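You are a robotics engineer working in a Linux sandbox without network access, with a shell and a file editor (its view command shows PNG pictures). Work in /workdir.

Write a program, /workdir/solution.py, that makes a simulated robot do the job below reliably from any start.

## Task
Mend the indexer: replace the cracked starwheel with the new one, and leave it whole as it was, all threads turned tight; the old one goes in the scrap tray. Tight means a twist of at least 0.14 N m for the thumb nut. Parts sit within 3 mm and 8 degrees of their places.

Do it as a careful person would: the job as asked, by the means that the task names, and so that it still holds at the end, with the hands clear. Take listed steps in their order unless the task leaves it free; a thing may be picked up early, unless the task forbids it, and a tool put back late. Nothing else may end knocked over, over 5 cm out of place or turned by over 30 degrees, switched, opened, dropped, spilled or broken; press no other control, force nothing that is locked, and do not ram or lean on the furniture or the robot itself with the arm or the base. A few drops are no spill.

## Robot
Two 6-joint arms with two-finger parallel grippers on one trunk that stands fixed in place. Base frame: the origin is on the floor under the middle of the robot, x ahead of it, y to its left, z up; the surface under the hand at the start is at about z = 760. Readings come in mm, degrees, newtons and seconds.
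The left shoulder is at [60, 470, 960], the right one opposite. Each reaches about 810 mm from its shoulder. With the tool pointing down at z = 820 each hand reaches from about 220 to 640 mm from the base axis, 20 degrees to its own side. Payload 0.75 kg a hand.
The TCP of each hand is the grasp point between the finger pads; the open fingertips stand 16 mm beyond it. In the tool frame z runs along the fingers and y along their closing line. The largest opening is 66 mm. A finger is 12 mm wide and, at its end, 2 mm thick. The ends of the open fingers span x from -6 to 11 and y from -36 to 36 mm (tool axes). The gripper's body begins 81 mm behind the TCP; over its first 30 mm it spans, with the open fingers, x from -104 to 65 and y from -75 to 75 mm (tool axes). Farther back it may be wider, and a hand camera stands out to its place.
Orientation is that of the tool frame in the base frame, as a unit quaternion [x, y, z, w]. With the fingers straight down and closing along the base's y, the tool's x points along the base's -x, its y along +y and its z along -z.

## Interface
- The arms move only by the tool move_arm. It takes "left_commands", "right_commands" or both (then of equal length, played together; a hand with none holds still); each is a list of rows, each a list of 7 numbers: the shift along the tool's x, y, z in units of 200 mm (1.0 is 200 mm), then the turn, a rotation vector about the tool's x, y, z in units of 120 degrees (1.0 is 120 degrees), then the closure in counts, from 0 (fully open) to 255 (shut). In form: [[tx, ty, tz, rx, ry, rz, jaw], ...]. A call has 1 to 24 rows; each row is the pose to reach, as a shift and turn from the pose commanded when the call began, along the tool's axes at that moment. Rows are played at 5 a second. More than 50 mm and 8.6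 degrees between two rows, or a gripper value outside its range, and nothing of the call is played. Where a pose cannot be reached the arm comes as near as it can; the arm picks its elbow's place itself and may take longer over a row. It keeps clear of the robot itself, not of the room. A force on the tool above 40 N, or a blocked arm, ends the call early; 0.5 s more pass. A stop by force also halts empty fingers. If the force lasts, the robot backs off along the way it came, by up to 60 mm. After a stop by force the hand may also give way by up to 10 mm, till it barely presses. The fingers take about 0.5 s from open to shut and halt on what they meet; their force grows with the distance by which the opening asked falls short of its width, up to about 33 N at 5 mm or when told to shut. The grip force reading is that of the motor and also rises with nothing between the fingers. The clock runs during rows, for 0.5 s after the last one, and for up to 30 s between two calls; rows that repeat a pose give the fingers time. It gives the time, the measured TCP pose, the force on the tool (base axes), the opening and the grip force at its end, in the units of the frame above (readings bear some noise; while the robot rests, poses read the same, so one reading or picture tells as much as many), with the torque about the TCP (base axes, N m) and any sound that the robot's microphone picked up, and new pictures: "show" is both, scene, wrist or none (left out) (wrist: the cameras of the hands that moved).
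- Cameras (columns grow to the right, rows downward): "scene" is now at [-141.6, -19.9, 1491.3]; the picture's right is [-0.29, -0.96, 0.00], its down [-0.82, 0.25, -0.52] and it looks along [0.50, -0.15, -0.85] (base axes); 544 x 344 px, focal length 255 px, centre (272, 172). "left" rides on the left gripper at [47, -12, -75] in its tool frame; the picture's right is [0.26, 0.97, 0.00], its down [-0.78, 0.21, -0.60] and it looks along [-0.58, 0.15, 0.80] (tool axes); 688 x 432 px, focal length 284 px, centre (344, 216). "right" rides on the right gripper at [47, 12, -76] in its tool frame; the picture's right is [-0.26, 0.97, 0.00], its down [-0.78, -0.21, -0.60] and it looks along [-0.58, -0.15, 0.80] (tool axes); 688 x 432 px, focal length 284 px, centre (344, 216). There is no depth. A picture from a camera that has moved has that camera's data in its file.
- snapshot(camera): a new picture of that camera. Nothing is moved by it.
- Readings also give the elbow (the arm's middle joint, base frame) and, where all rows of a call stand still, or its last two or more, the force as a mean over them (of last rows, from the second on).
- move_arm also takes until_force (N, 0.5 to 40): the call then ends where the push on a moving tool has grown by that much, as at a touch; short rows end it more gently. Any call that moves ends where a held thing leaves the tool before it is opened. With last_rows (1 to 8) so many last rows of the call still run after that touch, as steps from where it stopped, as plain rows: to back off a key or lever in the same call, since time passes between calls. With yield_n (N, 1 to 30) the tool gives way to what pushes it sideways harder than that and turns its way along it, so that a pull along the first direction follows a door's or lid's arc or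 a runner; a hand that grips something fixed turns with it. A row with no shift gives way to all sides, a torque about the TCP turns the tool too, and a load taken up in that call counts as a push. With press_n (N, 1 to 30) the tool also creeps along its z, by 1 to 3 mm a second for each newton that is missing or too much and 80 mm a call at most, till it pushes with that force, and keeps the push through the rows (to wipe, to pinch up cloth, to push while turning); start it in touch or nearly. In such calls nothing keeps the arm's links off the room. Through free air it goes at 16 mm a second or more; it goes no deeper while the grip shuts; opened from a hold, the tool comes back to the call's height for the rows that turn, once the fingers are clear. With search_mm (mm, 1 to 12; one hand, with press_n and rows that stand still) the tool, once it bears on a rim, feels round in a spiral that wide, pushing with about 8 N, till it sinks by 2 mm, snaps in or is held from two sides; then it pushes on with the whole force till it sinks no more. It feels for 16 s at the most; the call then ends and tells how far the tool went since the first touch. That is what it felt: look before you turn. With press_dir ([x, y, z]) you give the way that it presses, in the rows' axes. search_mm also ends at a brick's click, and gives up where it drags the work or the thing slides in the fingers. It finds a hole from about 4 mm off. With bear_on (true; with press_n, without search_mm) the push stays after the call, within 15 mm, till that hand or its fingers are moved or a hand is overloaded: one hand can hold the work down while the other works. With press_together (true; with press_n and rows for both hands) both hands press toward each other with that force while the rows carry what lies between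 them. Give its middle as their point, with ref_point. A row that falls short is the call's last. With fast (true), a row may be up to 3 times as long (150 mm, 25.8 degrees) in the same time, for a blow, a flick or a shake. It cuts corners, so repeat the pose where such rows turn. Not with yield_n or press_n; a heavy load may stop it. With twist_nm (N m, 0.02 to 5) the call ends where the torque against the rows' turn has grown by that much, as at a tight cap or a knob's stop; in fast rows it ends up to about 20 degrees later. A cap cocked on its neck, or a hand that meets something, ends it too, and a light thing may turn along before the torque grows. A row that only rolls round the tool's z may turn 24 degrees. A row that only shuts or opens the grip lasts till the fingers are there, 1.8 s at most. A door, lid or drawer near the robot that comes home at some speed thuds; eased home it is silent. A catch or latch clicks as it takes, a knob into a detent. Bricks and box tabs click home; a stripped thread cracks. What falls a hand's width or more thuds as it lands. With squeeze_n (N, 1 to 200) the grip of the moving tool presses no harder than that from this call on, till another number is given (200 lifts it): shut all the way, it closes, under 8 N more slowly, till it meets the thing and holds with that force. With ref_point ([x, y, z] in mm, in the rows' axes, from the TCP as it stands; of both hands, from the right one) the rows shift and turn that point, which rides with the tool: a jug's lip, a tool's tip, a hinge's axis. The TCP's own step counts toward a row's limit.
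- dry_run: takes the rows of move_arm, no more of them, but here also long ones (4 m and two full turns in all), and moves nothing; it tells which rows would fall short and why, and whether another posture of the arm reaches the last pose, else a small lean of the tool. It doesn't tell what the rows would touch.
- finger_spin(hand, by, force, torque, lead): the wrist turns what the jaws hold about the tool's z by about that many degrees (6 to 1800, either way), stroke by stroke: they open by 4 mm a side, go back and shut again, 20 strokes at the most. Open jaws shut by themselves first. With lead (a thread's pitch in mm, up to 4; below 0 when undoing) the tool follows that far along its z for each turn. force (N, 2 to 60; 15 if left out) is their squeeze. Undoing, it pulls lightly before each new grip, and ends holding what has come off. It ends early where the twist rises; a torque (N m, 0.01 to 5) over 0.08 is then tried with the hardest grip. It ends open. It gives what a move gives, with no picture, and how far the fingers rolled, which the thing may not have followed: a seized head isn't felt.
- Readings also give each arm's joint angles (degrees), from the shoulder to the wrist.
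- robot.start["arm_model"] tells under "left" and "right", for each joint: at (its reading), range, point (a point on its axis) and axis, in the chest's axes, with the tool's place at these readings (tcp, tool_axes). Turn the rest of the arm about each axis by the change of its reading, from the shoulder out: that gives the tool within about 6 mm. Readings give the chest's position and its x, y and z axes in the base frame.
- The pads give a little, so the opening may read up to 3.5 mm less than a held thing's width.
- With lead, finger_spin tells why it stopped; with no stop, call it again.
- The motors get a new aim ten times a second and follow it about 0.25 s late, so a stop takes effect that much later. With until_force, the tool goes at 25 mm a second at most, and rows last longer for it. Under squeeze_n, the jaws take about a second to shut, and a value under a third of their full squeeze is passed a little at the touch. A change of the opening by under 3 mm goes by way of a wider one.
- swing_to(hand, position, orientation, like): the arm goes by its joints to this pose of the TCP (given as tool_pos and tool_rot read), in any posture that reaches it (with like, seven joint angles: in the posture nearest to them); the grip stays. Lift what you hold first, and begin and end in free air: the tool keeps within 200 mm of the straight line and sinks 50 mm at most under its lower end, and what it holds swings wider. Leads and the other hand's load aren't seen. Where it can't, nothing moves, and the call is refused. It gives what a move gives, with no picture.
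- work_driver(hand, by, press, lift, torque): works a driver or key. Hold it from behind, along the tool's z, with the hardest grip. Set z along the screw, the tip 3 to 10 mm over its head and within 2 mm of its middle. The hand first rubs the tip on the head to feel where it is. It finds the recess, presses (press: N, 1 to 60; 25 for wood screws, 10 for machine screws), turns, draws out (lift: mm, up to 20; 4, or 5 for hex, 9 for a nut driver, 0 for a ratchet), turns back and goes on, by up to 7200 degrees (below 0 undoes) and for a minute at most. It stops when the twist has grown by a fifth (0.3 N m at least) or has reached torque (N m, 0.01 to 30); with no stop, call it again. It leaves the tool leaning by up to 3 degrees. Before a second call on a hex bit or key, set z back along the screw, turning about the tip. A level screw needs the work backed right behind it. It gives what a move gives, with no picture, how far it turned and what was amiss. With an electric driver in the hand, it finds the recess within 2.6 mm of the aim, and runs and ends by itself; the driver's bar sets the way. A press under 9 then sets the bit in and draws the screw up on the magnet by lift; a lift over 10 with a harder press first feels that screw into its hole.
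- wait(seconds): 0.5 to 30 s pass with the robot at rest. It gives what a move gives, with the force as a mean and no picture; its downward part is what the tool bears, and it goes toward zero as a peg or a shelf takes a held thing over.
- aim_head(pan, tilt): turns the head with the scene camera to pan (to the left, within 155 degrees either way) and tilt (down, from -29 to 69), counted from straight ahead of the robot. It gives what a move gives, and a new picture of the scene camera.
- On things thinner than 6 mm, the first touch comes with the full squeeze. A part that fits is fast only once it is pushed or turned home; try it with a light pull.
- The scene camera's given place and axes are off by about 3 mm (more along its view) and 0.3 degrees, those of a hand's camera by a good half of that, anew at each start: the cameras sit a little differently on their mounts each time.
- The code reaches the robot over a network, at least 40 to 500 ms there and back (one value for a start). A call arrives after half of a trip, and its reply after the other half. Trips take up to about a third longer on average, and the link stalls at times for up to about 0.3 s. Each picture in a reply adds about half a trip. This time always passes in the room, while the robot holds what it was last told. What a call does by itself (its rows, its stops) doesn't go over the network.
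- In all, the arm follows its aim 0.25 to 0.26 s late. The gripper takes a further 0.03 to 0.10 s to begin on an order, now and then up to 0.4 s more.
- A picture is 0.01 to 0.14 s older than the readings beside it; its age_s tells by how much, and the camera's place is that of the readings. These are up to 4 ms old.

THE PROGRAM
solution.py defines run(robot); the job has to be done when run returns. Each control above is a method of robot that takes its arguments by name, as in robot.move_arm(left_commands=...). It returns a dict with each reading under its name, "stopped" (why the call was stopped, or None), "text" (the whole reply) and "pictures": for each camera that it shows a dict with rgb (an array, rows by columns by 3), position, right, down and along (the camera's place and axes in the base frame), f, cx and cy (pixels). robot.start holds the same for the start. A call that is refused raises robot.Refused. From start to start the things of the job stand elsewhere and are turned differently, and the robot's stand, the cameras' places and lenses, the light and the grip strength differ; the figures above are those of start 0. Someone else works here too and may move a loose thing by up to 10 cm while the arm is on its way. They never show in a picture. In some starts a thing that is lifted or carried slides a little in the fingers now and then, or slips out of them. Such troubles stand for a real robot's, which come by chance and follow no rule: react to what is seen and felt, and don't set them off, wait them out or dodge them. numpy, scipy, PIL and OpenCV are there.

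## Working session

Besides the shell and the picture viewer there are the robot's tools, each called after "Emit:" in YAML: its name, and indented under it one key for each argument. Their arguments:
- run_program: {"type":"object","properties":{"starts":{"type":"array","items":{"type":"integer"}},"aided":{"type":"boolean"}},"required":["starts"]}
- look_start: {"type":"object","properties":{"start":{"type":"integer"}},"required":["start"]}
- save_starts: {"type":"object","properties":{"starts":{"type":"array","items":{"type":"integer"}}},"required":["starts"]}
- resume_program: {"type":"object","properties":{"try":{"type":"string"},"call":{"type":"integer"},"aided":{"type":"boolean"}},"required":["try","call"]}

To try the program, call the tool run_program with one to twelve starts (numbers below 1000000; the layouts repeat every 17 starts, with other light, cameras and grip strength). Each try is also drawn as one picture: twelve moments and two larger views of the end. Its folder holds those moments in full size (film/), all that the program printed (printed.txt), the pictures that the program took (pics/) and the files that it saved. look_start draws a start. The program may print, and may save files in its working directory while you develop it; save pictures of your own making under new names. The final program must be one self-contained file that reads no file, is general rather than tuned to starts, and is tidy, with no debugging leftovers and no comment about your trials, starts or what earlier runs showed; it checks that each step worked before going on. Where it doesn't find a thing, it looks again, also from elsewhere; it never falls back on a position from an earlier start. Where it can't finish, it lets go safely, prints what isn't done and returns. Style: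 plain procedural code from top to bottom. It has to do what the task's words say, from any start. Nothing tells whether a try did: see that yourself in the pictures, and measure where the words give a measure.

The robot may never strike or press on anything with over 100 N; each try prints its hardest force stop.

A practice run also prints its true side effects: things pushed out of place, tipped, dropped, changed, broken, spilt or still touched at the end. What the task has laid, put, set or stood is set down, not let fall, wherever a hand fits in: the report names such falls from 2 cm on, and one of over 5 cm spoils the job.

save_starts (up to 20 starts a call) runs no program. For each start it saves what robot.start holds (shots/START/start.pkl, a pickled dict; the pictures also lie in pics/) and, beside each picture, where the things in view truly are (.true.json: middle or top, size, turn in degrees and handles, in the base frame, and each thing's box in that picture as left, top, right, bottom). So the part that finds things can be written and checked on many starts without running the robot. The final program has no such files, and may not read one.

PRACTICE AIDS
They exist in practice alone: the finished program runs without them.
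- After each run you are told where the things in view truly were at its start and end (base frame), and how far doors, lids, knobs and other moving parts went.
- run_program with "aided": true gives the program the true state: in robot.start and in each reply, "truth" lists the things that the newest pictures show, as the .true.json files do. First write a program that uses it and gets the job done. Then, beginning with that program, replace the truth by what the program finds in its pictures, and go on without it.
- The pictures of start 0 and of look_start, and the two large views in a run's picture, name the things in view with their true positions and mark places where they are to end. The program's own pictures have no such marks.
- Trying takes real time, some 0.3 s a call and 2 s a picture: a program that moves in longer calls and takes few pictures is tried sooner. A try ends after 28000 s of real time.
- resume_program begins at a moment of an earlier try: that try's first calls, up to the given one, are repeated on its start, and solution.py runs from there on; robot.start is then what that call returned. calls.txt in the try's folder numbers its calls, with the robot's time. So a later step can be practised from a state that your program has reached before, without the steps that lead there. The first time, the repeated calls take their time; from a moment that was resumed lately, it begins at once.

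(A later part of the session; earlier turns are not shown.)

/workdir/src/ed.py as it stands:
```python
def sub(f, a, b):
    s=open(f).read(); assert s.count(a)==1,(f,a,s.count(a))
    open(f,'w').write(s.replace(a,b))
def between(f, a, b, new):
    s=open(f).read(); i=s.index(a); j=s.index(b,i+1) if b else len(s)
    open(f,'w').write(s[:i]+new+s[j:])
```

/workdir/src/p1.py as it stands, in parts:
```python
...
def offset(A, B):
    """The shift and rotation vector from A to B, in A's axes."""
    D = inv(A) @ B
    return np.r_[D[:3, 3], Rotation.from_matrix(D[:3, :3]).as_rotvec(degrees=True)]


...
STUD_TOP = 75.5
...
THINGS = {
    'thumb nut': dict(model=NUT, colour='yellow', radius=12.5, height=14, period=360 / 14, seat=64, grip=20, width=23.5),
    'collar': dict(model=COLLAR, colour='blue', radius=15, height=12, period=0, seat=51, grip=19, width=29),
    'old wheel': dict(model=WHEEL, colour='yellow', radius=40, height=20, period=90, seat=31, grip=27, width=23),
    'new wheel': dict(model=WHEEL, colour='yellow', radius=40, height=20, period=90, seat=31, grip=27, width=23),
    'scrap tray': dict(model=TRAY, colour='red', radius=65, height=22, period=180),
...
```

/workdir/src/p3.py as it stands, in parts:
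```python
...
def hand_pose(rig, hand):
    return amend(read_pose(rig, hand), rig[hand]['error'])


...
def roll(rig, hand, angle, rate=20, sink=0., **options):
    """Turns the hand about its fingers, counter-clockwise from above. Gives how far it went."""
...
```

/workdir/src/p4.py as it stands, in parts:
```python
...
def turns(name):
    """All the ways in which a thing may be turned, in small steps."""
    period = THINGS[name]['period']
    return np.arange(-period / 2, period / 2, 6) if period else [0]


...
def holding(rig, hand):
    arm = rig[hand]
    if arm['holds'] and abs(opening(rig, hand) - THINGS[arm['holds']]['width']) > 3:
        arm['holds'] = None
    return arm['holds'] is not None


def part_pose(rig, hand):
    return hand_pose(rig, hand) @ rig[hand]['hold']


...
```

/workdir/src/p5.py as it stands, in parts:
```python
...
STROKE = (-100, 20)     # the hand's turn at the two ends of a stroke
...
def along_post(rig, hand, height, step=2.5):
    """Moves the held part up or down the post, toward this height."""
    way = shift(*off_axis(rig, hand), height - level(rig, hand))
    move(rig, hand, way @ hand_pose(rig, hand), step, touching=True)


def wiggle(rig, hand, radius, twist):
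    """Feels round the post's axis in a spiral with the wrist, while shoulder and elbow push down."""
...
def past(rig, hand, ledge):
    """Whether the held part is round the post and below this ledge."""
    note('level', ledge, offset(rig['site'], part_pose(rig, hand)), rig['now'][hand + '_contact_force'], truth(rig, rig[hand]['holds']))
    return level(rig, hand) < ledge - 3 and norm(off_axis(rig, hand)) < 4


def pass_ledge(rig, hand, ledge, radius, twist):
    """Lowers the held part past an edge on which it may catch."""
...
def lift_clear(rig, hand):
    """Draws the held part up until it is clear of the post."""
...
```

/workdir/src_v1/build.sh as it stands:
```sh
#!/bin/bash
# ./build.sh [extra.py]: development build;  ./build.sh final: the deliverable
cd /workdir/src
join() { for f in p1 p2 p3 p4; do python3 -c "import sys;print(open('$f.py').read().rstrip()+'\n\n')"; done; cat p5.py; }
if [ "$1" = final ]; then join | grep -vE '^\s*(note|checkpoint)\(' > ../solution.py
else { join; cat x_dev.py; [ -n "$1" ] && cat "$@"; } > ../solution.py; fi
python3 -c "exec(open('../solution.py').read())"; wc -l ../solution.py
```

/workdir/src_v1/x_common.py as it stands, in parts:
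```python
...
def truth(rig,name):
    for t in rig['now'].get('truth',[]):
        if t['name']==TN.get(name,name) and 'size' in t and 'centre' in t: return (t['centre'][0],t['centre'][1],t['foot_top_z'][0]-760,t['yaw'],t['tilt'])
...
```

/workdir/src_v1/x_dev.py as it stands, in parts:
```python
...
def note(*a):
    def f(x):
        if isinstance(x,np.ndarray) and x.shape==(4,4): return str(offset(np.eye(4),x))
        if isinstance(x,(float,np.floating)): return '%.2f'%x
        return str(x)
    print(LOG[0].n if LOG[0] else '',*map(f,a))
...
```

```bash
cd /workdir/src && cat p3*.py
```

```text
# ---------------------------------------------------------------- arms

HANDS = ('left', 'right')
JOINTS = [0, 1, 3, 4, 5, 6]
STICTION = np.array([.22, .78, .25, .06, .05, .2])      # how far each joint's aim runs ahead before it moves
WRIST = 200                                             # from the TCP up to the wrist's centre
REACH = 594                                             # from a shoulder, with the fingers down
ROW_UNITS = np.array([200, 200, 200, 120, 120, 120])


def call(rig, control, **arguments):
    reply = getattr(rig['robot'], control)(**arguments)
    rig['now'] = {**rig['now'], **reply}
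    return reply


def read_pose(rig, hand):
    now = rig['now']
    return pose(now[hand + '_tool_pos'], Rotation.from_quat(now[hand + '_tool_rot']).as_matrix()) @ FLIP


def hand_pose(rig, hand):
    return amend(read_pose(rig, hand), rig[hand]['error'])


def as_read(rig, hand, H):
    """What the hand reads when it is at this pose."""
    return amend(H, -rig[hand]['error'])


def opening(rig, hand):
    return rig['now'][hand + '_grip_width']


def forward(arm, angles):
    """The hand's pose at these joint angles, and how it moves with each of them."""
    T, axes = arm['chest'], []
    for joint, angle in zip(JOINTS, angles):
        axis, point = (np.array(arm['model'][key][joint]) for key in ('axis', 'point'))
        axis /= norm(axis)
        axes.append((T[:3, :3] @ axis, apply(T, point)))
        R = Rotation.from_rotvec(axis * (angle - arm['model']['at'][joint]), degrees=True).as_matrix()
        T = T @ pose(point - R @ point, R)
    T = T @ pose(arm['model']['tcp'], Rotation.from_matrix(np.transpose(arm['model']['tool_axes'])).as_matrix()) @ FLIP
    return T, np.array([[*np.radians(np.cross(axis, T[:3, 3] - point)), *axis] for axis, point in axes]).T


def joint_step(jacobian, wanted, weights, costs):
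    return np.linalg.lstsq(np.vstack([jacobian * np.c_[weights], np.diag(costs)]), np.r_[wanted * weights, np.zeros(6)],
                           rcond=None)[0]


def joint_angles(rig, hand):
    """The rounded joint readings, refined by the reading of the hand's pose."""
    angles = np.array(rig['now'][hand + '_joint angles'])[JOINTS]
    T, jacobian = forward(rig[hand], angles)
    return angles + joint_step(jacobian, difference(T, read_pose(rig, hand)), np.repeat([7, 17], 3), np.full(6, 25))


def solve(arm, goal, angles):
    for _ in range(40):
        T, jacobian = forward(arm, angles)
        wanted = difference(T, goal)
        if np.abs(wanted).max() < .01:
            break
        step = joint_step(jacobian, wanted, np.ones(6), np.full(6, .01))
        angles = angles + step / max(1, np.abs(step).max() / 5)
        angles[2] = max(angles[2], 6)
    return angles


def play(rig, hand, aims, **options):
    """Sends the arm through these joint aims."""
    arm = rig[hand]
    for first in range(0, len(aims), 24):
        start = forward(arm, arm['aim'])[0] @ FLIP
        batch = aims[first:first + 24]
        rows = [[*(offset(start, forward(arm, aim)[0] @ FLIP) / ROW_UNITS).tolist(), arm['jaw']] for aim in batch]
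        stopped = call(rig, 'move_arm', **{hand + '_commands': rows}, **options)['stopped']
        arm['aim'] = batch[-1]
        if stopped:
            arm['aim'] = joint_angles(rig, hand)
            return False
    return True


def blocked(rig, hand, goal):
    """Whether something holds the hand up, above its goal."""
    return hand_pose(rig, hand)[2, 3] > goal[2, 3] + 1.5 and rig['now'][hand + '_contact_force'][2] > 5.5


def move(rig, hand, goal, step=25, touching=False):
    """Moves in a straight line, leading each joint by its stiction. Gives what is still missing."""
    H = hand_pose(rig, hand)
    if apart(H, goal) > 120:            # the arm sags as it reaches out, so long ways go in parts
        move(rig, hand, amend(H, difference(H, goal) * (1 - 80 / apart(H, goal))), step)
        if rig['now']['stopped']:
            return difference(hand_pose(rig, hand), goal)
    arm, angles = rig[hand], joint_angles(rig, hand)
    start, way = forward(arm, angles)[0], offset(read_pose(rig, hand), as_read(rig, hand, goal))
    lead = np.clip(arm['aim'] - angles, -STICTION, STICTION)
    count = int(max(norm(way[:3]) / step, norm(way[3:]) / 6.5)) + 1
    aims = []
    for k in range(1, count + 1):
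        before, angles = angles, solve(arm, start @ nudge(way * k / count), angles)
        lead = lead + (STICTION * np.sign(angles - before) - lead) * np.minimum(np.abs(angles - before) / .08, 1)
        aims.append(angles + lead)
    if play(rig, hand, aims + aims[-1:]) and not touching and not blocked(rig, hand, goal):
        arm['aim'] = joint_angles(rig, hand) + lead
    return difference(hand_pose(rig, hand), goal)


def trim(rig, hand, goal):
    """Takes out a small error, mostly with the wrist, whose joints hardly stick."""
    arm, angles = rig[hand], joint_angles(rig, hand)
    miss = difference(read_pose(rig, hand), as_read(rig, hand, goal))
    step = joint_step(forward(arm, angles)[1], miss, np.array([1, 1, .6, 1, 1, 1.5]), [4, 5, 1.5, 1.5, 1.5, .5])
    lead = np.clip(arm['aim'] - angles, -STICTION, STICTION)
    lead += (STICTION * np.sign(step) - lead) * np.minimum(np.abs(step) / .15, 1)
    if play(rig, hand, [angles + .8 * step + lead]):
        angles = joint_angles(rig, hand)
        arm['aim'] = angles + np.clip(arm['aim'] - angles, -STICTION, STICTION)
    return difference(hand_pose(rig, hand), goal)


def settle(rig, hand, goal, tolerance=1., step=25):
    """Moves through free air and corrects until the hand is within the tolerance, or nearly. False if it is not."""
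    for attempt in range(9):
        miss = difference(hand_pose(rig, hand), goal)
        error = max(norm(miss[:2]), abs(miss[2]) - .6, norm(miss[3:]) - .3)
        if error < tolerance + .1 * attempt or attempt and blocked(rig, hand, goal):
            break
        if error > 3:
            move(rig, hand, goal, step)
        else:
            trim(rig, hand, goal)
    return error < tolerance + 2


def set_jaws(rig, hand, width, **options):
    rig[hand]['jaw'] = round(255 * (1 - width / 66))
    play(rig, hand, [rig[hand]['aim']] * 3, **options)


def roll(rig, hand, angle, rate=20, sink=0., **options):
    """Turns the hand about its fingers, counter-clockwise from above. Gives how far it went."""
    before = hand_pose(rig, hand)
    count = int(np.ceil(abs(angle) / rate))
    rows = [[0, 0, sink * k / count / 200, 0, 0, -angle * k / count / 120, rig[hand]['jaw']] for k in range(1, count + 1)]
    angles = joint_angles(rig, hand)
    call(rig, 'move_arm', **{hand + '_commands': rows}, **options)
    rig[hand]['aim'] = rig[hand]['aim'] + (joint_angles(rig, hand) - angles) * [0, 0, 0, 0, 0, 1]
    return offset(before, hand_pose(rig, hand))[5]


def look(rig, hand):
    tool = hand_pose(rig, hand) @ FLIP
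    view = make_view(call(rig, 'snapshot', camera=hand)['pictures'][hand], tool @ rig[hand]['mount'])
    mask_fingers(view, tool, opening(rig, hand))
    return view


def set_up(robot):
    start = robot.start
    rig = dict(robot=robot, now=start, on_post=['old wheel', 'collar', 'thumb nut'], places={})
    chest = pose(start['chest position'], np.transpose(start['chest axes']))
    for hand in HANDS:
        model = start['arm_model'][hand]
        mount = camera_mount(start['pictures'][hand], read_pose(rig, hand) @ FLIP, opening(rig, hand))
        rig[hand] = dict(model=model, chest=chest, shoulder=chest @ shift(*model['point'][1]), mount=mount,
                         error=np.zeros(6), jaw=0, holds=None)
        rig[hand]['aim'] = joint_angles(rig, hand)
    return rig


def distance(rig, hand, T):
    return apart(rig[hand]['shoulder'], T)


def nearest_hand(rig, T):
    return min(HANDS, key=lambda hand: distance(rig, hand, T))


def within_reach(rig, hand, H):
    """The pose, drawn in toward the shoulder as far as the arm needs."""
    out = apply(as_read(rig, hand, H), [0, 0, WRIST]) - rig[hand]['shoulder'][:3, 3]
    limit = np.sqrt((REACH + 6) ** 2 - out[2] ** 2)
    return shift(*out[:2] * min(0, limit / norm(out[:2]) - 1)) @ H


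def fly(rig, hand, goal):
    """Moves the empty hand to a pose up high, clear of all that is on the table."""
    H = hand_pose(rig, hand)
    if H[2, 3] < TABLE_Z + 100 and apart(H, goal) > 15:
        move(rig, hand, within_reach(rig, hand, shift(z=TABLE_Z + 112 - H[2, 3]) @ H), 15)
    move(rig, hand, within_reach(rig, hand, goal))


def withdraw(rig, hand):
    x, y = rig[hand]['shoulder'][:2, 3]
    rest = shift(x + 170, .72 * y, TABLE_Z + 220)
    if norm(offset(hand_pose(rig, hand), rest)) > 30:
        fly(rig, hand, rest)
```

```bash
cd /workdir/src && cat p4*.py
```

```text
# ---------------------------------------------------------------- finding things
# rig['site'] is the indexer's pose; rig['places'] holds where each loose thing was last seen or let go.

def on_table(T):
    return shift(*T[:2, 3], TABLE_Z) @ turn(yaw(T))


def facing(T, angle, period=0):
    """Of the poses in which a thing looks the same, the one turned nearest to this angle."""
    return T @ turn(period * round((angle - yaw(T)) / period) if period else angle - yaw(T))


def turns(name):
    """All the ways in which a thing may be turned, in small steps."""
    period = THINGS[name]['period']
    return np.arange(-period / 2, period / 2, 6) if period else [0]


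def leeway(name):
    """How far a loose thing's pose may be from a guess. Only large things show their height and lean well."""
    radius = THINGS[name]['radius']
    return [10, 10, radius / 3.5, radius / 20, radius / 20, 5]


def overviews(rig):
    """Pictures of the table from the head, turned differently each time."""
    for hand in HANDS:
        withdraw(rig, hand)
    for pan, tilt in ((0, 52), (-22, 56), (22, 56)):
        picture = call(rig, 'aim_head', pan=pan, tilt=tilt)['pictures']['scene']
        yield make_view(picture, camera_pose(picture))


def survey_indexer(rig):
    """Finds the indexer by its red driver. Gives the picture that showed it."""
    for view in overviews(rig):
        found = [match(view, assembly(rig['on_post']), [T @ turn(a) @ shift(y=56) for a in (-8, 0, 8)], 4,
                       [10, 10, 1, .3, .3, 5]) for T in blobs(view, 'red', 28, 38)[:5]]
        T, quality = max(found, key=lambda f: f[1], default=(None, 0))
        note('survey indexer', quality, T)
        if quality > .72:
            rig['site'] = on_table(T)
            return view
    raise RuntimeError('the indexer is nowhere to be seen')


def plate_gap(rig, T):
    """How far a place is from the indexer's plate; below zero on it."""
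    x, y = offset(rig['site'], T)[:2]
    return max(PLATE[0] - x, x - PLATE[1], PLATE[2] - y, y - PLATE[3])


def may_be(rig, name, T):
    """Whether a loose thing can lie there: in reach, off the leaflet, and not where another thing is."""
    x, y = offset(rig['site'], T)[:2]
    if distance(rig, nearest_hand(rig, T), T) > REACH + 20 or x < -215 or x > -15 and y > 85:
        return False
    if name == 'scrap tray':
        return plate_gap(rig, T) > 30
    places = {**rig['places'], **dict.fromkeys(rig['on_post'], rig['site'])}
    return all(apart(T, U) > .7 * (THINGS[name]['radius'] + THINGS[other]['radius']) for other, U in places.items()
               if other != name and THINGS[other]['colour'] == THINGS[name]['colour'])


def candidates(rig, view, name):
    """Patches of a thing's colour and size where it may be, near where it was if that is known."""
    thing, last = THINGS[name], rig['places'].get(name)
    return [T for T in blobs(view, thing['colour'], thing['radius'], thing['height'] / 2)
            if may_be(rig, name, T) and (last is None or apart(T, last) < 220)]


def survey(rig, name, views):
    """Finds a loose thing roughly, from the head."""
    for view in views:
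        for T in candidates(rig, view, name)[:1]:
            guesses = [T @ turn(a) for a in turns(name)]
            T = match(view, THINGS[name]['model'], guesses, 4, [5, 5, 1, .3, .3, 5])[0]
            rig['places'][name] = on_table(T)
            note('survey', name, T, truth(rig, name))
            return True
    return False


def held(rig, hand):
    arm = rig[hand]
    return [(THINGS[arm['holds']]['model'], hand_pose(rig, hand) @ arm['hold'])] if arm['holds'] else []


def calibrate(rig, hand, view, seen):
    """Corrects the hand's pose and its picture by where it saw the indexer."""
    fix = rig['site'] @ inv(seen)
    rig[hand]['error'] = difference(read_pose(rig, hand), fix @ hand_pose(rig, hand))
    view.update(camera=fix @ view['camera'], inverse=inv(fix @ view['camera']))


def sight_indexer(rig, hand):
    """Finds the indexer with this hand's camera, looking from several sides if need be."""
    model, spread = assembly(rig['on_post']), [20, 20, 20, 6, 6, 6]
    for x, y in ((-45, 0), (-90, -40), (-30, 20)):
        fly(rig, hand, rig['site'] @ shift(x, y, 150))
        view = look(rig, hand)
        guesses = [shift(z=z) @ rig['site'] @ turn(a) for a in (-6, -2, 2, 6) for z in (-12, 0, 12)]
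        T, quality = fit(view, model, match(view, model, guesses, 44, spread)[0], spread)
        note('indexer', hand, quality, T)
        if quality > .62:
            calibrate(rig, hand, view, T)
            return
    raise RuntimeError(f'the {hand} hand cannot make out the indexer')


def sight(rig, hand, name):
    """The pose of a loose thing in one picture of the hand's camera, or None."""
    thing, view = THINGS[name], look(rig, hand)
    for spot in [rig['places'][name]] + candidates(rig, view, name)[:3]:
        heights = (0, 18.6, 38.8) if plate_gap(rig, spot) < 8 else (0,)
        guesses = [spot @ shift(z=z) @ turn(a) for z in heights for a in turns(name)]
        T, quality = match(view, thing['model'], guesses, 20 + int(thing['radius'] / 2), leeway(name), held(rig, hand))
        note('sight', name, quality, T, truth(rig, name))
        if quality > .66 and may_be(rig, name, T):
            rig['places'][name] = on_table(T)
            return T
    return None


def locate(rig, hand, name):
    """Looks for a loose part where it was last seen, then round about, then from the head."""
    for x, y in ((-10, 0), (-50, 60), (-50, -60)):
        fly(rig, hand, facing(shift(x, y, 125) @ rig['places'][name], 0))
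        T = sight(rig, hand, name)
        if T is not None:
            return T
    survey(rig, name, overviews(rig))
    return None


def track_held(rig, hand, view):
    """Measures how the held part sits in the fingers."""
    arm, H = rig[hand], hand_pose(rig, hand)
    model, guesses = THINGS[arm['holds']]['model'], [H @ arm['hold'] @ turn(a) for a in [0, *turns(arm['holds'])]]
    T, quality = match(view, model, guesses, 4, [3, 1, 3, .15, .15, 4])
    if quality < .75:
        guesses = [U @ nudge([0, 0, z, 0, pitch, 0]) for U in guesses for z in (0, -4) for pitch in (-8, 0, 8)]
        U, better = match(view, model, guesses, 12, [3, 1, 3, 1, 4, 4])
        T, quality = (U, better) if better > quality + .15 else (T, quality)
    note('held', quality, inv(H) @ T)
    if quality > .4:
        arm['hold'] = facing(inv(H) @ T, 0, THINGS[arm['holds']]['period'])


def track(rig, hand):
    """Measures the hand's error anew, close to the indexer, and the part that it holds."""
    view, model, spread = look(rig, hand), assembly(rig['on_post']), [4, 4, 4, 1.5, 1.5, 1.5]
    if rig[hand]['holds']:
        track_held(rig, hand, view)
    T, quality = fit(view, model, rig['site'], spread, held(rig, hand))
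    if quality < .6:
        U, better = match(view, model, [rig['site'] @ shift(z=z) for z in (-5, 0, 5)], 16, spread, held(rig, hand))
        T, quality = (U, better) if better > quality + .08 else (T, quality)
    if quality > .5:
        calibrate(rig, hand, view, T)
    note('site', quality, inv(rig['site']) @ T, rig[hand]['error'])
    return view


def sight_on_post(rig, hand, name):
    """The pose of a part that sits on the post, above the others, or None."""
    thing, site = THINGS[name], rig['site']
    if norm(offset(site @ shift(z=100), hand_pose(rig, hand))[:3]) > 25:
        fly(rig, hand, site @ shift(-10, 0, 115))
    view = track(rig, hand)
    below = [(assembly([other for other in rig['on_post'] if other != name]), site)]
    heights = [thing['seat']] + [z for z in (38.8, 63.5, 70) if z > thing['seat'] + 3]
    guesses = [site @ shift(z=z) @ turn(a) for z in heights for a in turns(name)]
    T, quality = match(view, thing['model'], guesses, 0, [.5, .5, 3, .3, .3, 4], below)
    note('on post', name, quality, inv(site) @ T, truth(rig, name))
    return facing(T, yaw(site), thing['period']) if quality > .5 else None


# ---------------------------------------------------------------- handling parts

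def holding(rig, hand):
    arm = rig[hand]
    if arm['holds'] and abs(opening(rig, hand) - THINGS[arm['holds']]['width']) > 3:
        arm['holds'] = None
    return arm['holds'] is not None


def part_pose(rig, hand):
    return hand_pose(rig, hand) @ rig[hand]['hold']


def let_go(rig, hand):
    set_jaws(rig, hand, max(opening(rig, hand), 24) + 15)
    rig[hand]['holds'] = None
    move(rig, hand, within_reach(rig, hand, shift(z=35) @ hand_pose(rig, hand)), 8)


def grasp(rig, hand, name, T):
    """Lowers the open fingers round a part and shuts them. Backs off unless they have it."""
    if settle(rig, hand, T @ shift(z=THINGS[name]['grip']), 1, 5):
        set_jaws(rig, hand, 0)
        hold = inv(hand_pose(rig, hand)) @ T
        hold[1, 3] = 0
        rig[hand].update(holds=name, hold=hold)
        note('grasp', name, opening(rig, hand), hold)
    if not holding(rig, hand):
        let_go(rig, hand)
    return holding(rig, hand)


def room(rig, name, T):
    """How far a place on the table is from the other things."""
    gaps = [np.abs(offset(U, T)[:2]).max() - 62.5 if other == 'scrap tray' else apart(T, U) - THINGS[other]['radius']
            for other, U in rig['places'].items() if other != name]
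    return min(abs(gap) for gap in gaps + [plate_gap(rig, T)])


def grip_turn(rig, name, T):
    """The part's pose, turned to where the fingers have room."""
    centre, span = facing(rig['places'][name], 0), THINGS[name]['radius'] + 11
    angle = -30 if 'wheel' in name else max((0, -30, -60, -90, 25), key=lambda a: min(
        12, *(room(rig, name, centre @ turn(a) @ shift(y=y)) for y in (-span, span))))
    return facing(T, angle, THINGS[name]['period'])


def pick(rig, hand, name, T):
    """Closes in on a loose part, making sure that it is still there, and takes it."""
    thing, T = THINGS[name], grip_turn(rig, name, T)
    set_jaws(rig, hand, thing['width'] + 18)
    for height, tolerance in ((50, 5), (17, 2)):
        settle(rig, hand, within_reach(rig, hand, T @ shift(z=thing['grip'] + height)), tolerance, 15)
        guesses = [T @ shift(z=z) @ turn(a) for z in (0, -5, 5) for a in (0, -8, 8)]
        T, quality = match(look(rig, hand), thing['model'], guesses, 14, leeway(name))
        note('closer', name, quality, T)
        if quality < .5:
            return False
    return grasp(rig, hand, name, T)


def carry(rig, hand, T, height):
    """Takes the held part to this height over T, no higher on the way than it has to be."""
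    arm, start = rig[hand], part_pose(rig, hand)
    way = apply(inv(rig['site']), np.linspace(start[:3, 3], T[:3, 3], 40))
    by_post = (np.hypot(way[:, 0], way[:, 1] + 30) < THINGS[arm['holds']]['radius'] + 75).any()
    level = max(height, STUD_TOP + 14 if by_post else 42)
    lift = max(0, TABLE_Z + level - start[2, 3])
    for goal, step in ((shift(z=lift) @ start, 6), (T @ shift(z=level), 20), (T @ shift(z=height), 12)):
        if norm(offset(part_pose(rig, hand), goal)) > 5:
            move(rig, hand, goal @ inv(arm['hold']), step)
        rig['places'][arm['holds']] = on_table(part_pose(rig, hand))
        if not holding(rig, hand):
            return False
    return True


def set_down(rig, hand, T):
    """Lowers the held part onto T until the surface bears it, and lets go."""
    name = rig[hand]['holds']
    if not carry(rig, hand, T, 14):
        return False
    for depth in range(0, 30, 4):
        goal = T @ shift(z=-depth) @ inv(rig[hand]['hold'])
        move(rig, hand, goal, 3, touching=True)
        if blocked(rig, hand, goal) or not holding(rig, hand):
            break
    rig['places'][name] = on_table(part_pose(rig, hand))
    let_go(rig, hand)
    note('put', name, depth, rig['places'][name], truth(rig, name))
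    return True


def free_spot(rig, name, hands):
    """A clear place in front of the indexer that these hands reach; for one hand, well to its side."""
    radius = THINGS[name]['radius']
    wish = np.mean([rig[hand]['shoulder'][1, 3] for hand in hands]) / 4

    def cost(T):
        too_far = max(distance(rig, hand, T) for hand in hands) - REACH + 15
        too_near = radius + 28 - min(room(rig, name, T @ shift(x=x)) for x in (0, -12))
        return 50 * max(0, too_far) + 20 * max(0, too_near) + abs(T[1, 3] - wish) + .2 * apart(rig['site'], T)

    return min((rig['site'] @ shift(x, y) for x in np.arange(radius - 180, -85 - radius, 5) for y in range(-250, 251, 5)),
               key=cost)
```

```bash
cd /workdir/src && cat p5*.py; cat x_dev.py; cat ed.py
```

```text
# ---------------------------------------------------------------- work at the post

NUT_LOOSE = 70          # the nut's height where it leaves its thread, whose pitch is 1 mm
STROKE = (-100, 20)     # the hand's turn at the two ends of a stroke
PUSH = (0, 1.3, .3)      # how far the arm's first three joints aim ahead for a light push down
TIGHT = .2              # N m beyond the wrist's friction


def level(rig, hand):
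    """The height of the held part's underside over the table."""
    return part_pose(rig, hand)[2, 3] - TABLE_Z


def off_axis(rig, hand):
    return rig['site'][:2, 3] - part_pose(rig, hand)[:2, 3]


def along_post(rig, hand, height, step=2.5):
    """Moves the held part up or down the post, toward this height."""
    way = shift(*off_axis(rig, hand), height - level(rig, hand))
    move(rig, hand, way @ hand_pose(rig, hand), step, touching=True)


def wiggle(rig, hand, radius, twist):
    """Feels round the post's axis in a spiral with the wrist, while shoulder and elbow push down."""
    angles, centre = joint_angles(rig, hand), off_axis(rig, hand)
    sway = inv(forward(rig[hand], angles)[1][:2, 3:5])
    aims = []
    for k in range(1, 25):
        size, a = min(1, k / 14, (24 - k) / 2), k * np.pi / 4
        aims.append(angles + np.r_[PUSH, sway @ (centre + size * radius * np.array([np.cos(a), np.sin(a)])),
                                   size * twist * np.sin(k * np.pi / 6)])
    play(rig, hand, aims)


def past(rig, hand, ledge):
    """Whether the held part is round the post and below this ledge."""
    note('level', ledge, offset(rig['site'], part_pose(rig, hand)), rig['now'][hand + '_contact_force'], truth(rig, rig[hand]['holds']))
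    return level(rig, hand) < ledge - 3 and norm(off_axis(rig, hand)) < 4


def pass_ledge(rig, hand, ledge, radius, twist):
    """Lowers the held part past an edge on which it may catch."""
    for _ in range(2):
        for act in (lambda: along_post(rig, hand, ledge - 5.5), lambda: wiggle(rig, hand, radius, twist)):
            act()
            if not holding(rig, hand) or past(rig, hand, ledge):
                return holding(rig, hand)
    return False


def lift_clear(rig, hand):
    """Draws the held part up until it is clear of the post."""
    for _ in range(10):
        if not holding(rig, hand) or level(rig, hand) > STUD_TOP + 6:
            break
        along_post(rig, hand, min(level(rig, hand) + 18, STUD_TOP + 14), 5)
        note('lift', offset(rig['site'], part_pose(rig, hand)), rig['now'][hand + '_contact_force'], truth(rig, rig[hand]['holds']))
    else:
        name = rig[hand]['holds']
        let_go(rig, hand)
        raise RuntimeError(f'the {name} is stuck on the post')
    if holding(rig, hand):
        track(rig, hand)
    return holding(rig, hand)


def grasp_on_post(rig, hand, name, height, angle):
    """Takes hold of a part that sits on the post at this height."""
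    thing = THINGS[name]
    set_jaws(rig, hand, thing['width'] + 15)
    settle(rig, hand, rig['site'] @ shift(z=height + thing['grip'] + 14) @ turn(angle), 2, 10)
    track(rig, hand)
    return grasp(rig, hand, name, rig['site'] @ shift(z=height) @ turn(angle))


def grip_anew(rig, hand, height, angle):
    """Opens round the nut, turns back to this angle and shuts again."""
    set_jaws(rig, hand, THINGS['thumb nut']['width'] + 15)
    rig[hand]['holds'] = None
    roll(rig, hand, angle - offset(rig['site'], hand_pose(rig, hand))[5])
    return grasp(rig, hand, 'thumb nut', rig['site'] @ shift(z=height) @ turn(angle))


def comes_off(rig, hand):
    """Tries the nut with a light pull."""
    start = level(rig, hand)
    for rise in (8, 14):
        along_post(rig, hand, start + rise, 4)
        note('pull', rise, level(rig, hand) - start, rig['now'][hand + '_contact_force'], truth(rig, 'thumb nut'))
        if level(rig, hand) < start + rise - 5:
            along_post(rig, hand, start)
            return False
    return True


def unscrew(rig, hand, height):
    """Turns the held nut, stroke by stroke, until it comes off."""
    for stroke in range(36):
        roll(rig, hand, STROKE[1] - STROKE[0], 20 if stroke else 8)
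        height = min(height + 1 / 3, NUT_LOOSE)
        note('undo', stroke, opening(rig, hand), rig['now'][hand + '_wrist_torque'], truth(rig, 'thumb nut'))
        if height > NUT_LOOSE - .5 and comes_off(rig, hand):
            return True
        if not grip_anew(rig, hand, height, STROKE[0]):
            break
    let_go(rig, hand)
    return False


def take_from_post(rig, hand, name, T):
    """Takes the topmost part off the post."""
    _, _, height, _, _, angle = offset(rig['site'], T)
    if name in rig['on_post']:
        height = THINGS[name]['seat'] if abs(height - THINGS[name]['seat']) < 2.5 else height
    if not grasp_on_post(rig, hand, name, height, STROKE[0] if name == 'thumb nut' else angle):
        return False
    if name == 'thumb nut' and not unscrew(rig, hand, height):
        return False
    rig['on_post'] = [other for other in rig['on_post'] if other != name]
    rig['places'][name] = rig['site']
    return lift_clear(rig, hand)


def slide_on(rig, hand):
    """Puts the held part over the post and lowers it as far as it goes."""
    arm, name = rig[hand], rig[hand]['holds']
    if not carry(rig, hand, rig['site'], STUD_TOP + 12):
        return False
    track(rig, hand)
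    for _ in range(3):
        settle(rig, hand, rig['site'] @ shift(z=STUD_TOP + 6) @ inv(arm['hold']), .8, 6)
        if not holding(rig, hand):
            return False
        track(rig, hand)
        note('aim', offset(rig['site'], part_pose(rig, hand)), truth(rig, name))
        if apart(rig['site'], part_pose(rig, hand)) < 1.2:
            break
    for ledge, radius, twist in ((STUD_TOP, 3.5, 0), (63.5, 3.5, 0), (38.8, 1.5, 5)):
        if ledge > THINGS[name]['seat'] and not pass_ledge(rig, hand, ledge, radius, twist):
            lift_clear(rig, hand)
            return False
    along_post(rig, hand, (NUT_LOOSE if name == 'thumb nut' else THINGS[name]['seat']) - 4)
    note('seat', offset(rig['site'], part_pose(rig, hand)), rig['now'][hand + '_contact_force'], truth(rig, name))
    return holding(rig, hand)


def twist(rig, hand):
    return rig['now'][hand + '_wrist_torque'][2]


def tighten(rig, hand, friction):
    """Turns on, a degree at a time, until the nut has borne the twist that counts as tight."""
    for _ in range(10):
        roll(rig, hand, -1)
        note('tighten', twist(rig, hand), friction, truth(rig, 'thumb nut'))
        if twist(rig, hand) - friction > TIGHT:
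            return True
    return False


def screw_down(rig, hand):
    """Turns the held nut onto its thread and on, stroke by stroke, until it is tight."""
    seat, height = THINGS['thumb nut']['seat'], NUT_LOOSE
    roll(rig, hand, STROKE[0], 10)
    friction = [twist(rig, hand)]
    for stroke in range(36):
        height = max(height - 1 / 3, seat)
        if not grip_anew(rig, hand, height, STROKE[1]):
            return False
        if stroke < 2:
            along_post(rig, hand, level(rig, hand) - 3)
        gone = roll(rig, hand, STROKE[0] - STROKE[1], 20 if height > seat + 1.2 else 5, twist_nm=TIGHT)
        note('do up', stroke, gone, rig['now'][hand + '_wrist_torque'], truth(rig, 'thumb nut'))
        if not rig['now']['stopped'] and twist(rig, hand) < np.median(friction) + TIGHT / 2:
            friction.append(twist(rig, hand))
        elif tighten(rig, hand, np.median(friction)):
            return True
    return False


# ---------------------------------------------------------------- the job

def take(rig, hand, name):
    """One attempt to get a part into this hand, from the post or from where it lies."""
    withdraw(rig, HANDS[hand == 'left'])
    if not rig[hand]['error'].any():
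        sight_indexer(rig, hand)
    if name in rig['on_post'] or apart(rig['places'][name], rig['site']) < 25:
        T = sight_on_post(rig, hand, name)
        if T is not None:
            return take_from_post(rig, hand, name, T)
        if name in rig['on_post']:
            sight_indexer(rig, hand)
            return False
    T = locate(rig, hand, name)
    return T is not None and pick(rig, hand, name, T)


def fetch(rig, hand, name):
    """Gets a part into this hand. Where it is out of reach, the other hand passes it on by way of the table."""
    for _ in range(8):
        if holding(rig, hand):
            return
        place = rig['site'] if name in rig['on_post'] else rig['places'][name]
        taker = next((h for h in HANDS if holding(rig, h)), None)
        if taker is None:
            taker = hand if distance(rig, hand, place) < REACH - 8 else nearest_hand(rig, place)
            take(rig, taker, name)
        if taker != hand and holding(rig, taker):
            set_down(rig, taker, free_spot(rig, name, HANDS))
    if not holding(rig, hand):
        raise RuntimeError(f'the {name} could not be picked up')


def put_aside(rig, name):
    hand = nearest_hand(rig, rig['site'])
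    fetch(rig, hand, name)
    return set_down(rig, hand, free_spot(rig, name, [hand]))


def scrap(rig, name):
    hand = nearest_hand(rig, rig['places']['scrap tray'])
    fetch(rig, hand, name)
    if not carry(rig, hand, facing(shift(-5, -95) @ rig['places']['scrap tray'], 0), 60):
        return False
    tray = sight(rig, hand, 'scrap tray')
    if tray is None:
        survey(rig, 'scrap tray', overviews(rig))
        return False
    if not set_down(rig, hand, facing(tray, 0, 90) @ shift(z=4)):
        return False
    T = locate(rig, hand, name)
    return T is not None and norm(offset(tray, T)[:3]) < 22


def fit_on(rig, name):
    hand = nearest_hand(rig, rig['site'])
    fetch(rig, hand, name)
    if not slide_on(rig, hand):
        return False
    fast = name != 'thumb nut' or screw_down(rig, hand)
    let_go(rig, hand)
    T = sight_on_post(rig, hand, name)
    if not fast or T is None:
        return False
    miss = offset(rig['site'] @ shift(z=THINGS[name]['seat']), T)
    if norm(miss[:3]) > 2.5 or norm(miss[3:]) > 6:
        return False
    rig['on_post'].append(name)
    del rig['places'][name]
    return True


STEPS = [(put_aside, 'thumb nut', 'taking off the thumb nut'),
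         (put_aside, 'collar', 'taking off the collar'),
         (scrap, 'old wheel', 'putting the cracked starwheel in the scrap tray'),
         (fit_on, 'new wheel', 'fitting the new starwheel'),
         (fit_on, 'collar', 'fitting the collar'),
         (fit_on, 'thumb nut', 'screwing the thumb nut tight')]


def survey_all(rig):
    view = survey_indexer(rig)
    for name in ('scrap tray', 'new wheel'):
        if not survey(rig, name, [view]) and not survey(rig, name, overviews(rig)):
            raise RuntimeError(f'the {name} is nowhere to be seen')


def clear_hands(rig):
    """Sets down whatever is still held and takes both hands away."""
    for hand in HANDS:
        if holding(rig, hand):
            set_down(rig, hand, free_spot(rig, rig[hand]['holds'], [hand]))
        withdraw(rig, hand)


def run(robot):
    rig, left = set_up(robot), list(STEPS)
    try:
        survey_all(rig)
        for step, name, words in STEPS:
            if not any(step(rig, name) for _ in range(5)):
                raise RuntimeError(f'{words} keeps failing')
            left.pop(0)
            checkpoint(rig, words)
    except (RuntimeError, robot.Refused) as trouble:
        print(f'Stopped: {trouble}. Not done: {", ".join(words for _, _, words in left)}.')
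    try:
        clear_hands(rig)
    except robot.Refused as trouble:
        print(f'The hands could not be taken clear: {trouble}')
    if not left:
        print('The indexer is mended and the cracked starwheel is in the scrap tray.')


import pickle, os, sys
np.set_printoptions(precision=1,suppress=True,linewidth=200)
TN={'thumb nut':'thumb nut','collar':'thrust collar','old wheel':'cracked starwheel','new wheel':'new starwheel'}
def truth(rig,name):
    for t in rig['now'].get('truth',[]):
        if t['name']==TN.get(name,name) and 'size' in t and 'centre' in t: return (t['centre'][0],t['centre'][1],t['foot_top_z'][0]-760,t['yaw'],t['tilt'])
    return ''
class Logged:
    def __init__(s,robot,n=0): s.robot=robot; s.log=[]; s.start=robot.start; s.Refused=robot.Refused; s.n=n
    def __getattr__(s,name):
        if name.startswith('__'): raise AttributeError(name)
        def f(**kw):
            r=getattr(s.robot,name)(**kw); s.log.append((name,kw,r)); s.n+=1
            if r.get('stopped'): print('      STOP',s.n,r['stopped'])
            if r.get('sound'): print('      SOUND',s.n,r['sound'])
            return r
        return f
def checkpoint(rig,tag):
    n=rig['robot'].n
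    pickle.dump({k:v for k,v in rig.items() if k!='robot'},open(f'ck{n}.pkl','wb')); print('CHECKPOINT',tag,n,rig['now']['time'])
def restore(robot,run,n):
    rig=pickle.load(open(f'/workdir/runs/{run}/ck{n}.pkl','rb')); rig['robot']=robot; robot.n=n
    return rig
VERBOSE=False
def traced(f):
    def g(rig,hand,*a,**k):
        e=f(rig,hand,*a,**k)
        if VERBOSE or norm(e[:3])>8 and not k.get('touching'): print('     ',rig['robot'].n,f.__name__,hand[0],hand_pose(rig,hand)[:3,3],e,rig['now'][hand+'_contact_force'],opening(rig,hand))
        return e
    return g
move=traced(move); trim=traced(trim)
LOG=[None]
def note(*a):
    def f(x):
        if isinstance(x,np.ndarray) and x.shape==(4,4): return str(offset(np.eye(4),x))
        if isinstance(x,(float,np.floating)): return '%.2f'%x
        return str(x)
    print(LOG[0].n if LOG[0] else '',*map(f,a))
main=run
def run(robot):
    L=LOG[0]=Logged(robot)
    try: main(L)
    finally: pickle.dump((robot.start,L.log),open('log.pkl','wb'))
def sub(f, a, b):
    s=open(f).read(); assert s.count(a)==1,(f,a,s.count(a))
    open(f,'w').write(s.replace(a,b))
def between(f, a, b, new):
    s=open(f).read(); i=s.index(a); j=s.index(b,i+1) if b else len(s)
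    open(f,'w').write(s[:i]+new+s[j:])
```

```bash
cd /workdir/src && cat > /tmp/e1.py <<'EOF'
import sys; sys.path.insert(0,'/workdir/src')
from ed import *
between('p5.py','def pass_ledge','def lift_clear','''def pass_ledge(rig, hand, ledge, radius, swing):
    """Lowers the held part past an edge on which it may catch, pushing and wiggling by turns."""
    for attempt in range(4):
        if attempt % 2:
            wiggle(rig, hand, radius, swing)
        else:
            along_post(rig, hand, ledge - 5.5)
        if not holding(rig, hand) or past(rig, hand, ledge):
            return holding(rig, hand)
    return False


''')
sub('p5.py','def wiggle(rig, hand, radius, twist):','def wiggle(rig, hand, radius, swing):')
sub('p5.py','size * twist * np.sin','size * swing * np.sin')
sub('p5.py','PUSH = (0, 1.3, .3)      #','PUSH = (0, 1.3, .3)     #')
sub('p5.py','''    for ledge, radius, twist in ((STUD_TOP, 3.5, 0), (63.5, 3.5, 0), (38.8, 1.5, 5)):
        if ledge > THINGS[name]['seat'] and not pass_ledge(rig, hand, ledge, radius, twist):
''','''    for ledge, radius, swing in ((STUD_TOP, 3.5, 0), (63.5, 3.5, 0), (38.8, 1.5, 5)):
        if ledge > THINGS[name]['seat'] and not pass_ledge(rig, hand, ledge, radius, swing):
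''')
sub('p5.py','''    note('seat', offset(rig['site'], part_pose(rig, hand)), rig['now'][hand + '_contact_force'], truth(rig, name))
    return holding(rig, hand)
''','''    if name == 'thumb nut' and holding(rig, hand):
        roll(rig, hand, STROKE[0] - hand_turn(rig, hand), 10)
    note('seat', offset(rig['site'], part_pose(rig, hand)), rig['now'][hand + '_contact_force'], truth(rig, name))
    if holding(rig, hand) and past(rig, hand, STUD_TOP):
        return True
    lift_clear(rig, hand)
    return False
''')
sub('p5.py','''    roll(rig, hand, STROKE[0], 10)
    friction''','''    friction''')
sub('p5.py','''def off_axis(rig, hand):''','''def hand_turn(rig, hand):
    return offset(rig['site'], hand_pose(rig, hand))[5]


def off_axis(rig, hand):''')
sub('p5.py',"roll(rig, hand, angle - offset(rig['site'], hand_pose(rig, hand))[5])","roll(rig, hand, angle - hand_turn(rig, hand))")
sub('p5.py',"if norm(miss[:3]) > 2.5 or norm(miss[3:]) > 6:","if norm(miss[:3]) > 2.5 or name == 'new wheel' and abs(miss[5]) > 6:")
sub('p3.py',"def roll(rig, hand, angle, rate=20, sink=0., **options):","def roll(rig, hand, angle, rate=20, **options):")
sub('p3.py',"rows = [[0, 0, sink * k / count / 200, 0, 0, -angle","rows = [[0, 0, 0, 0, 0, -angle")
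EOF
python3 /tmp/e1.py && ./build.sh
```

```text
1198 ../solution.py
```

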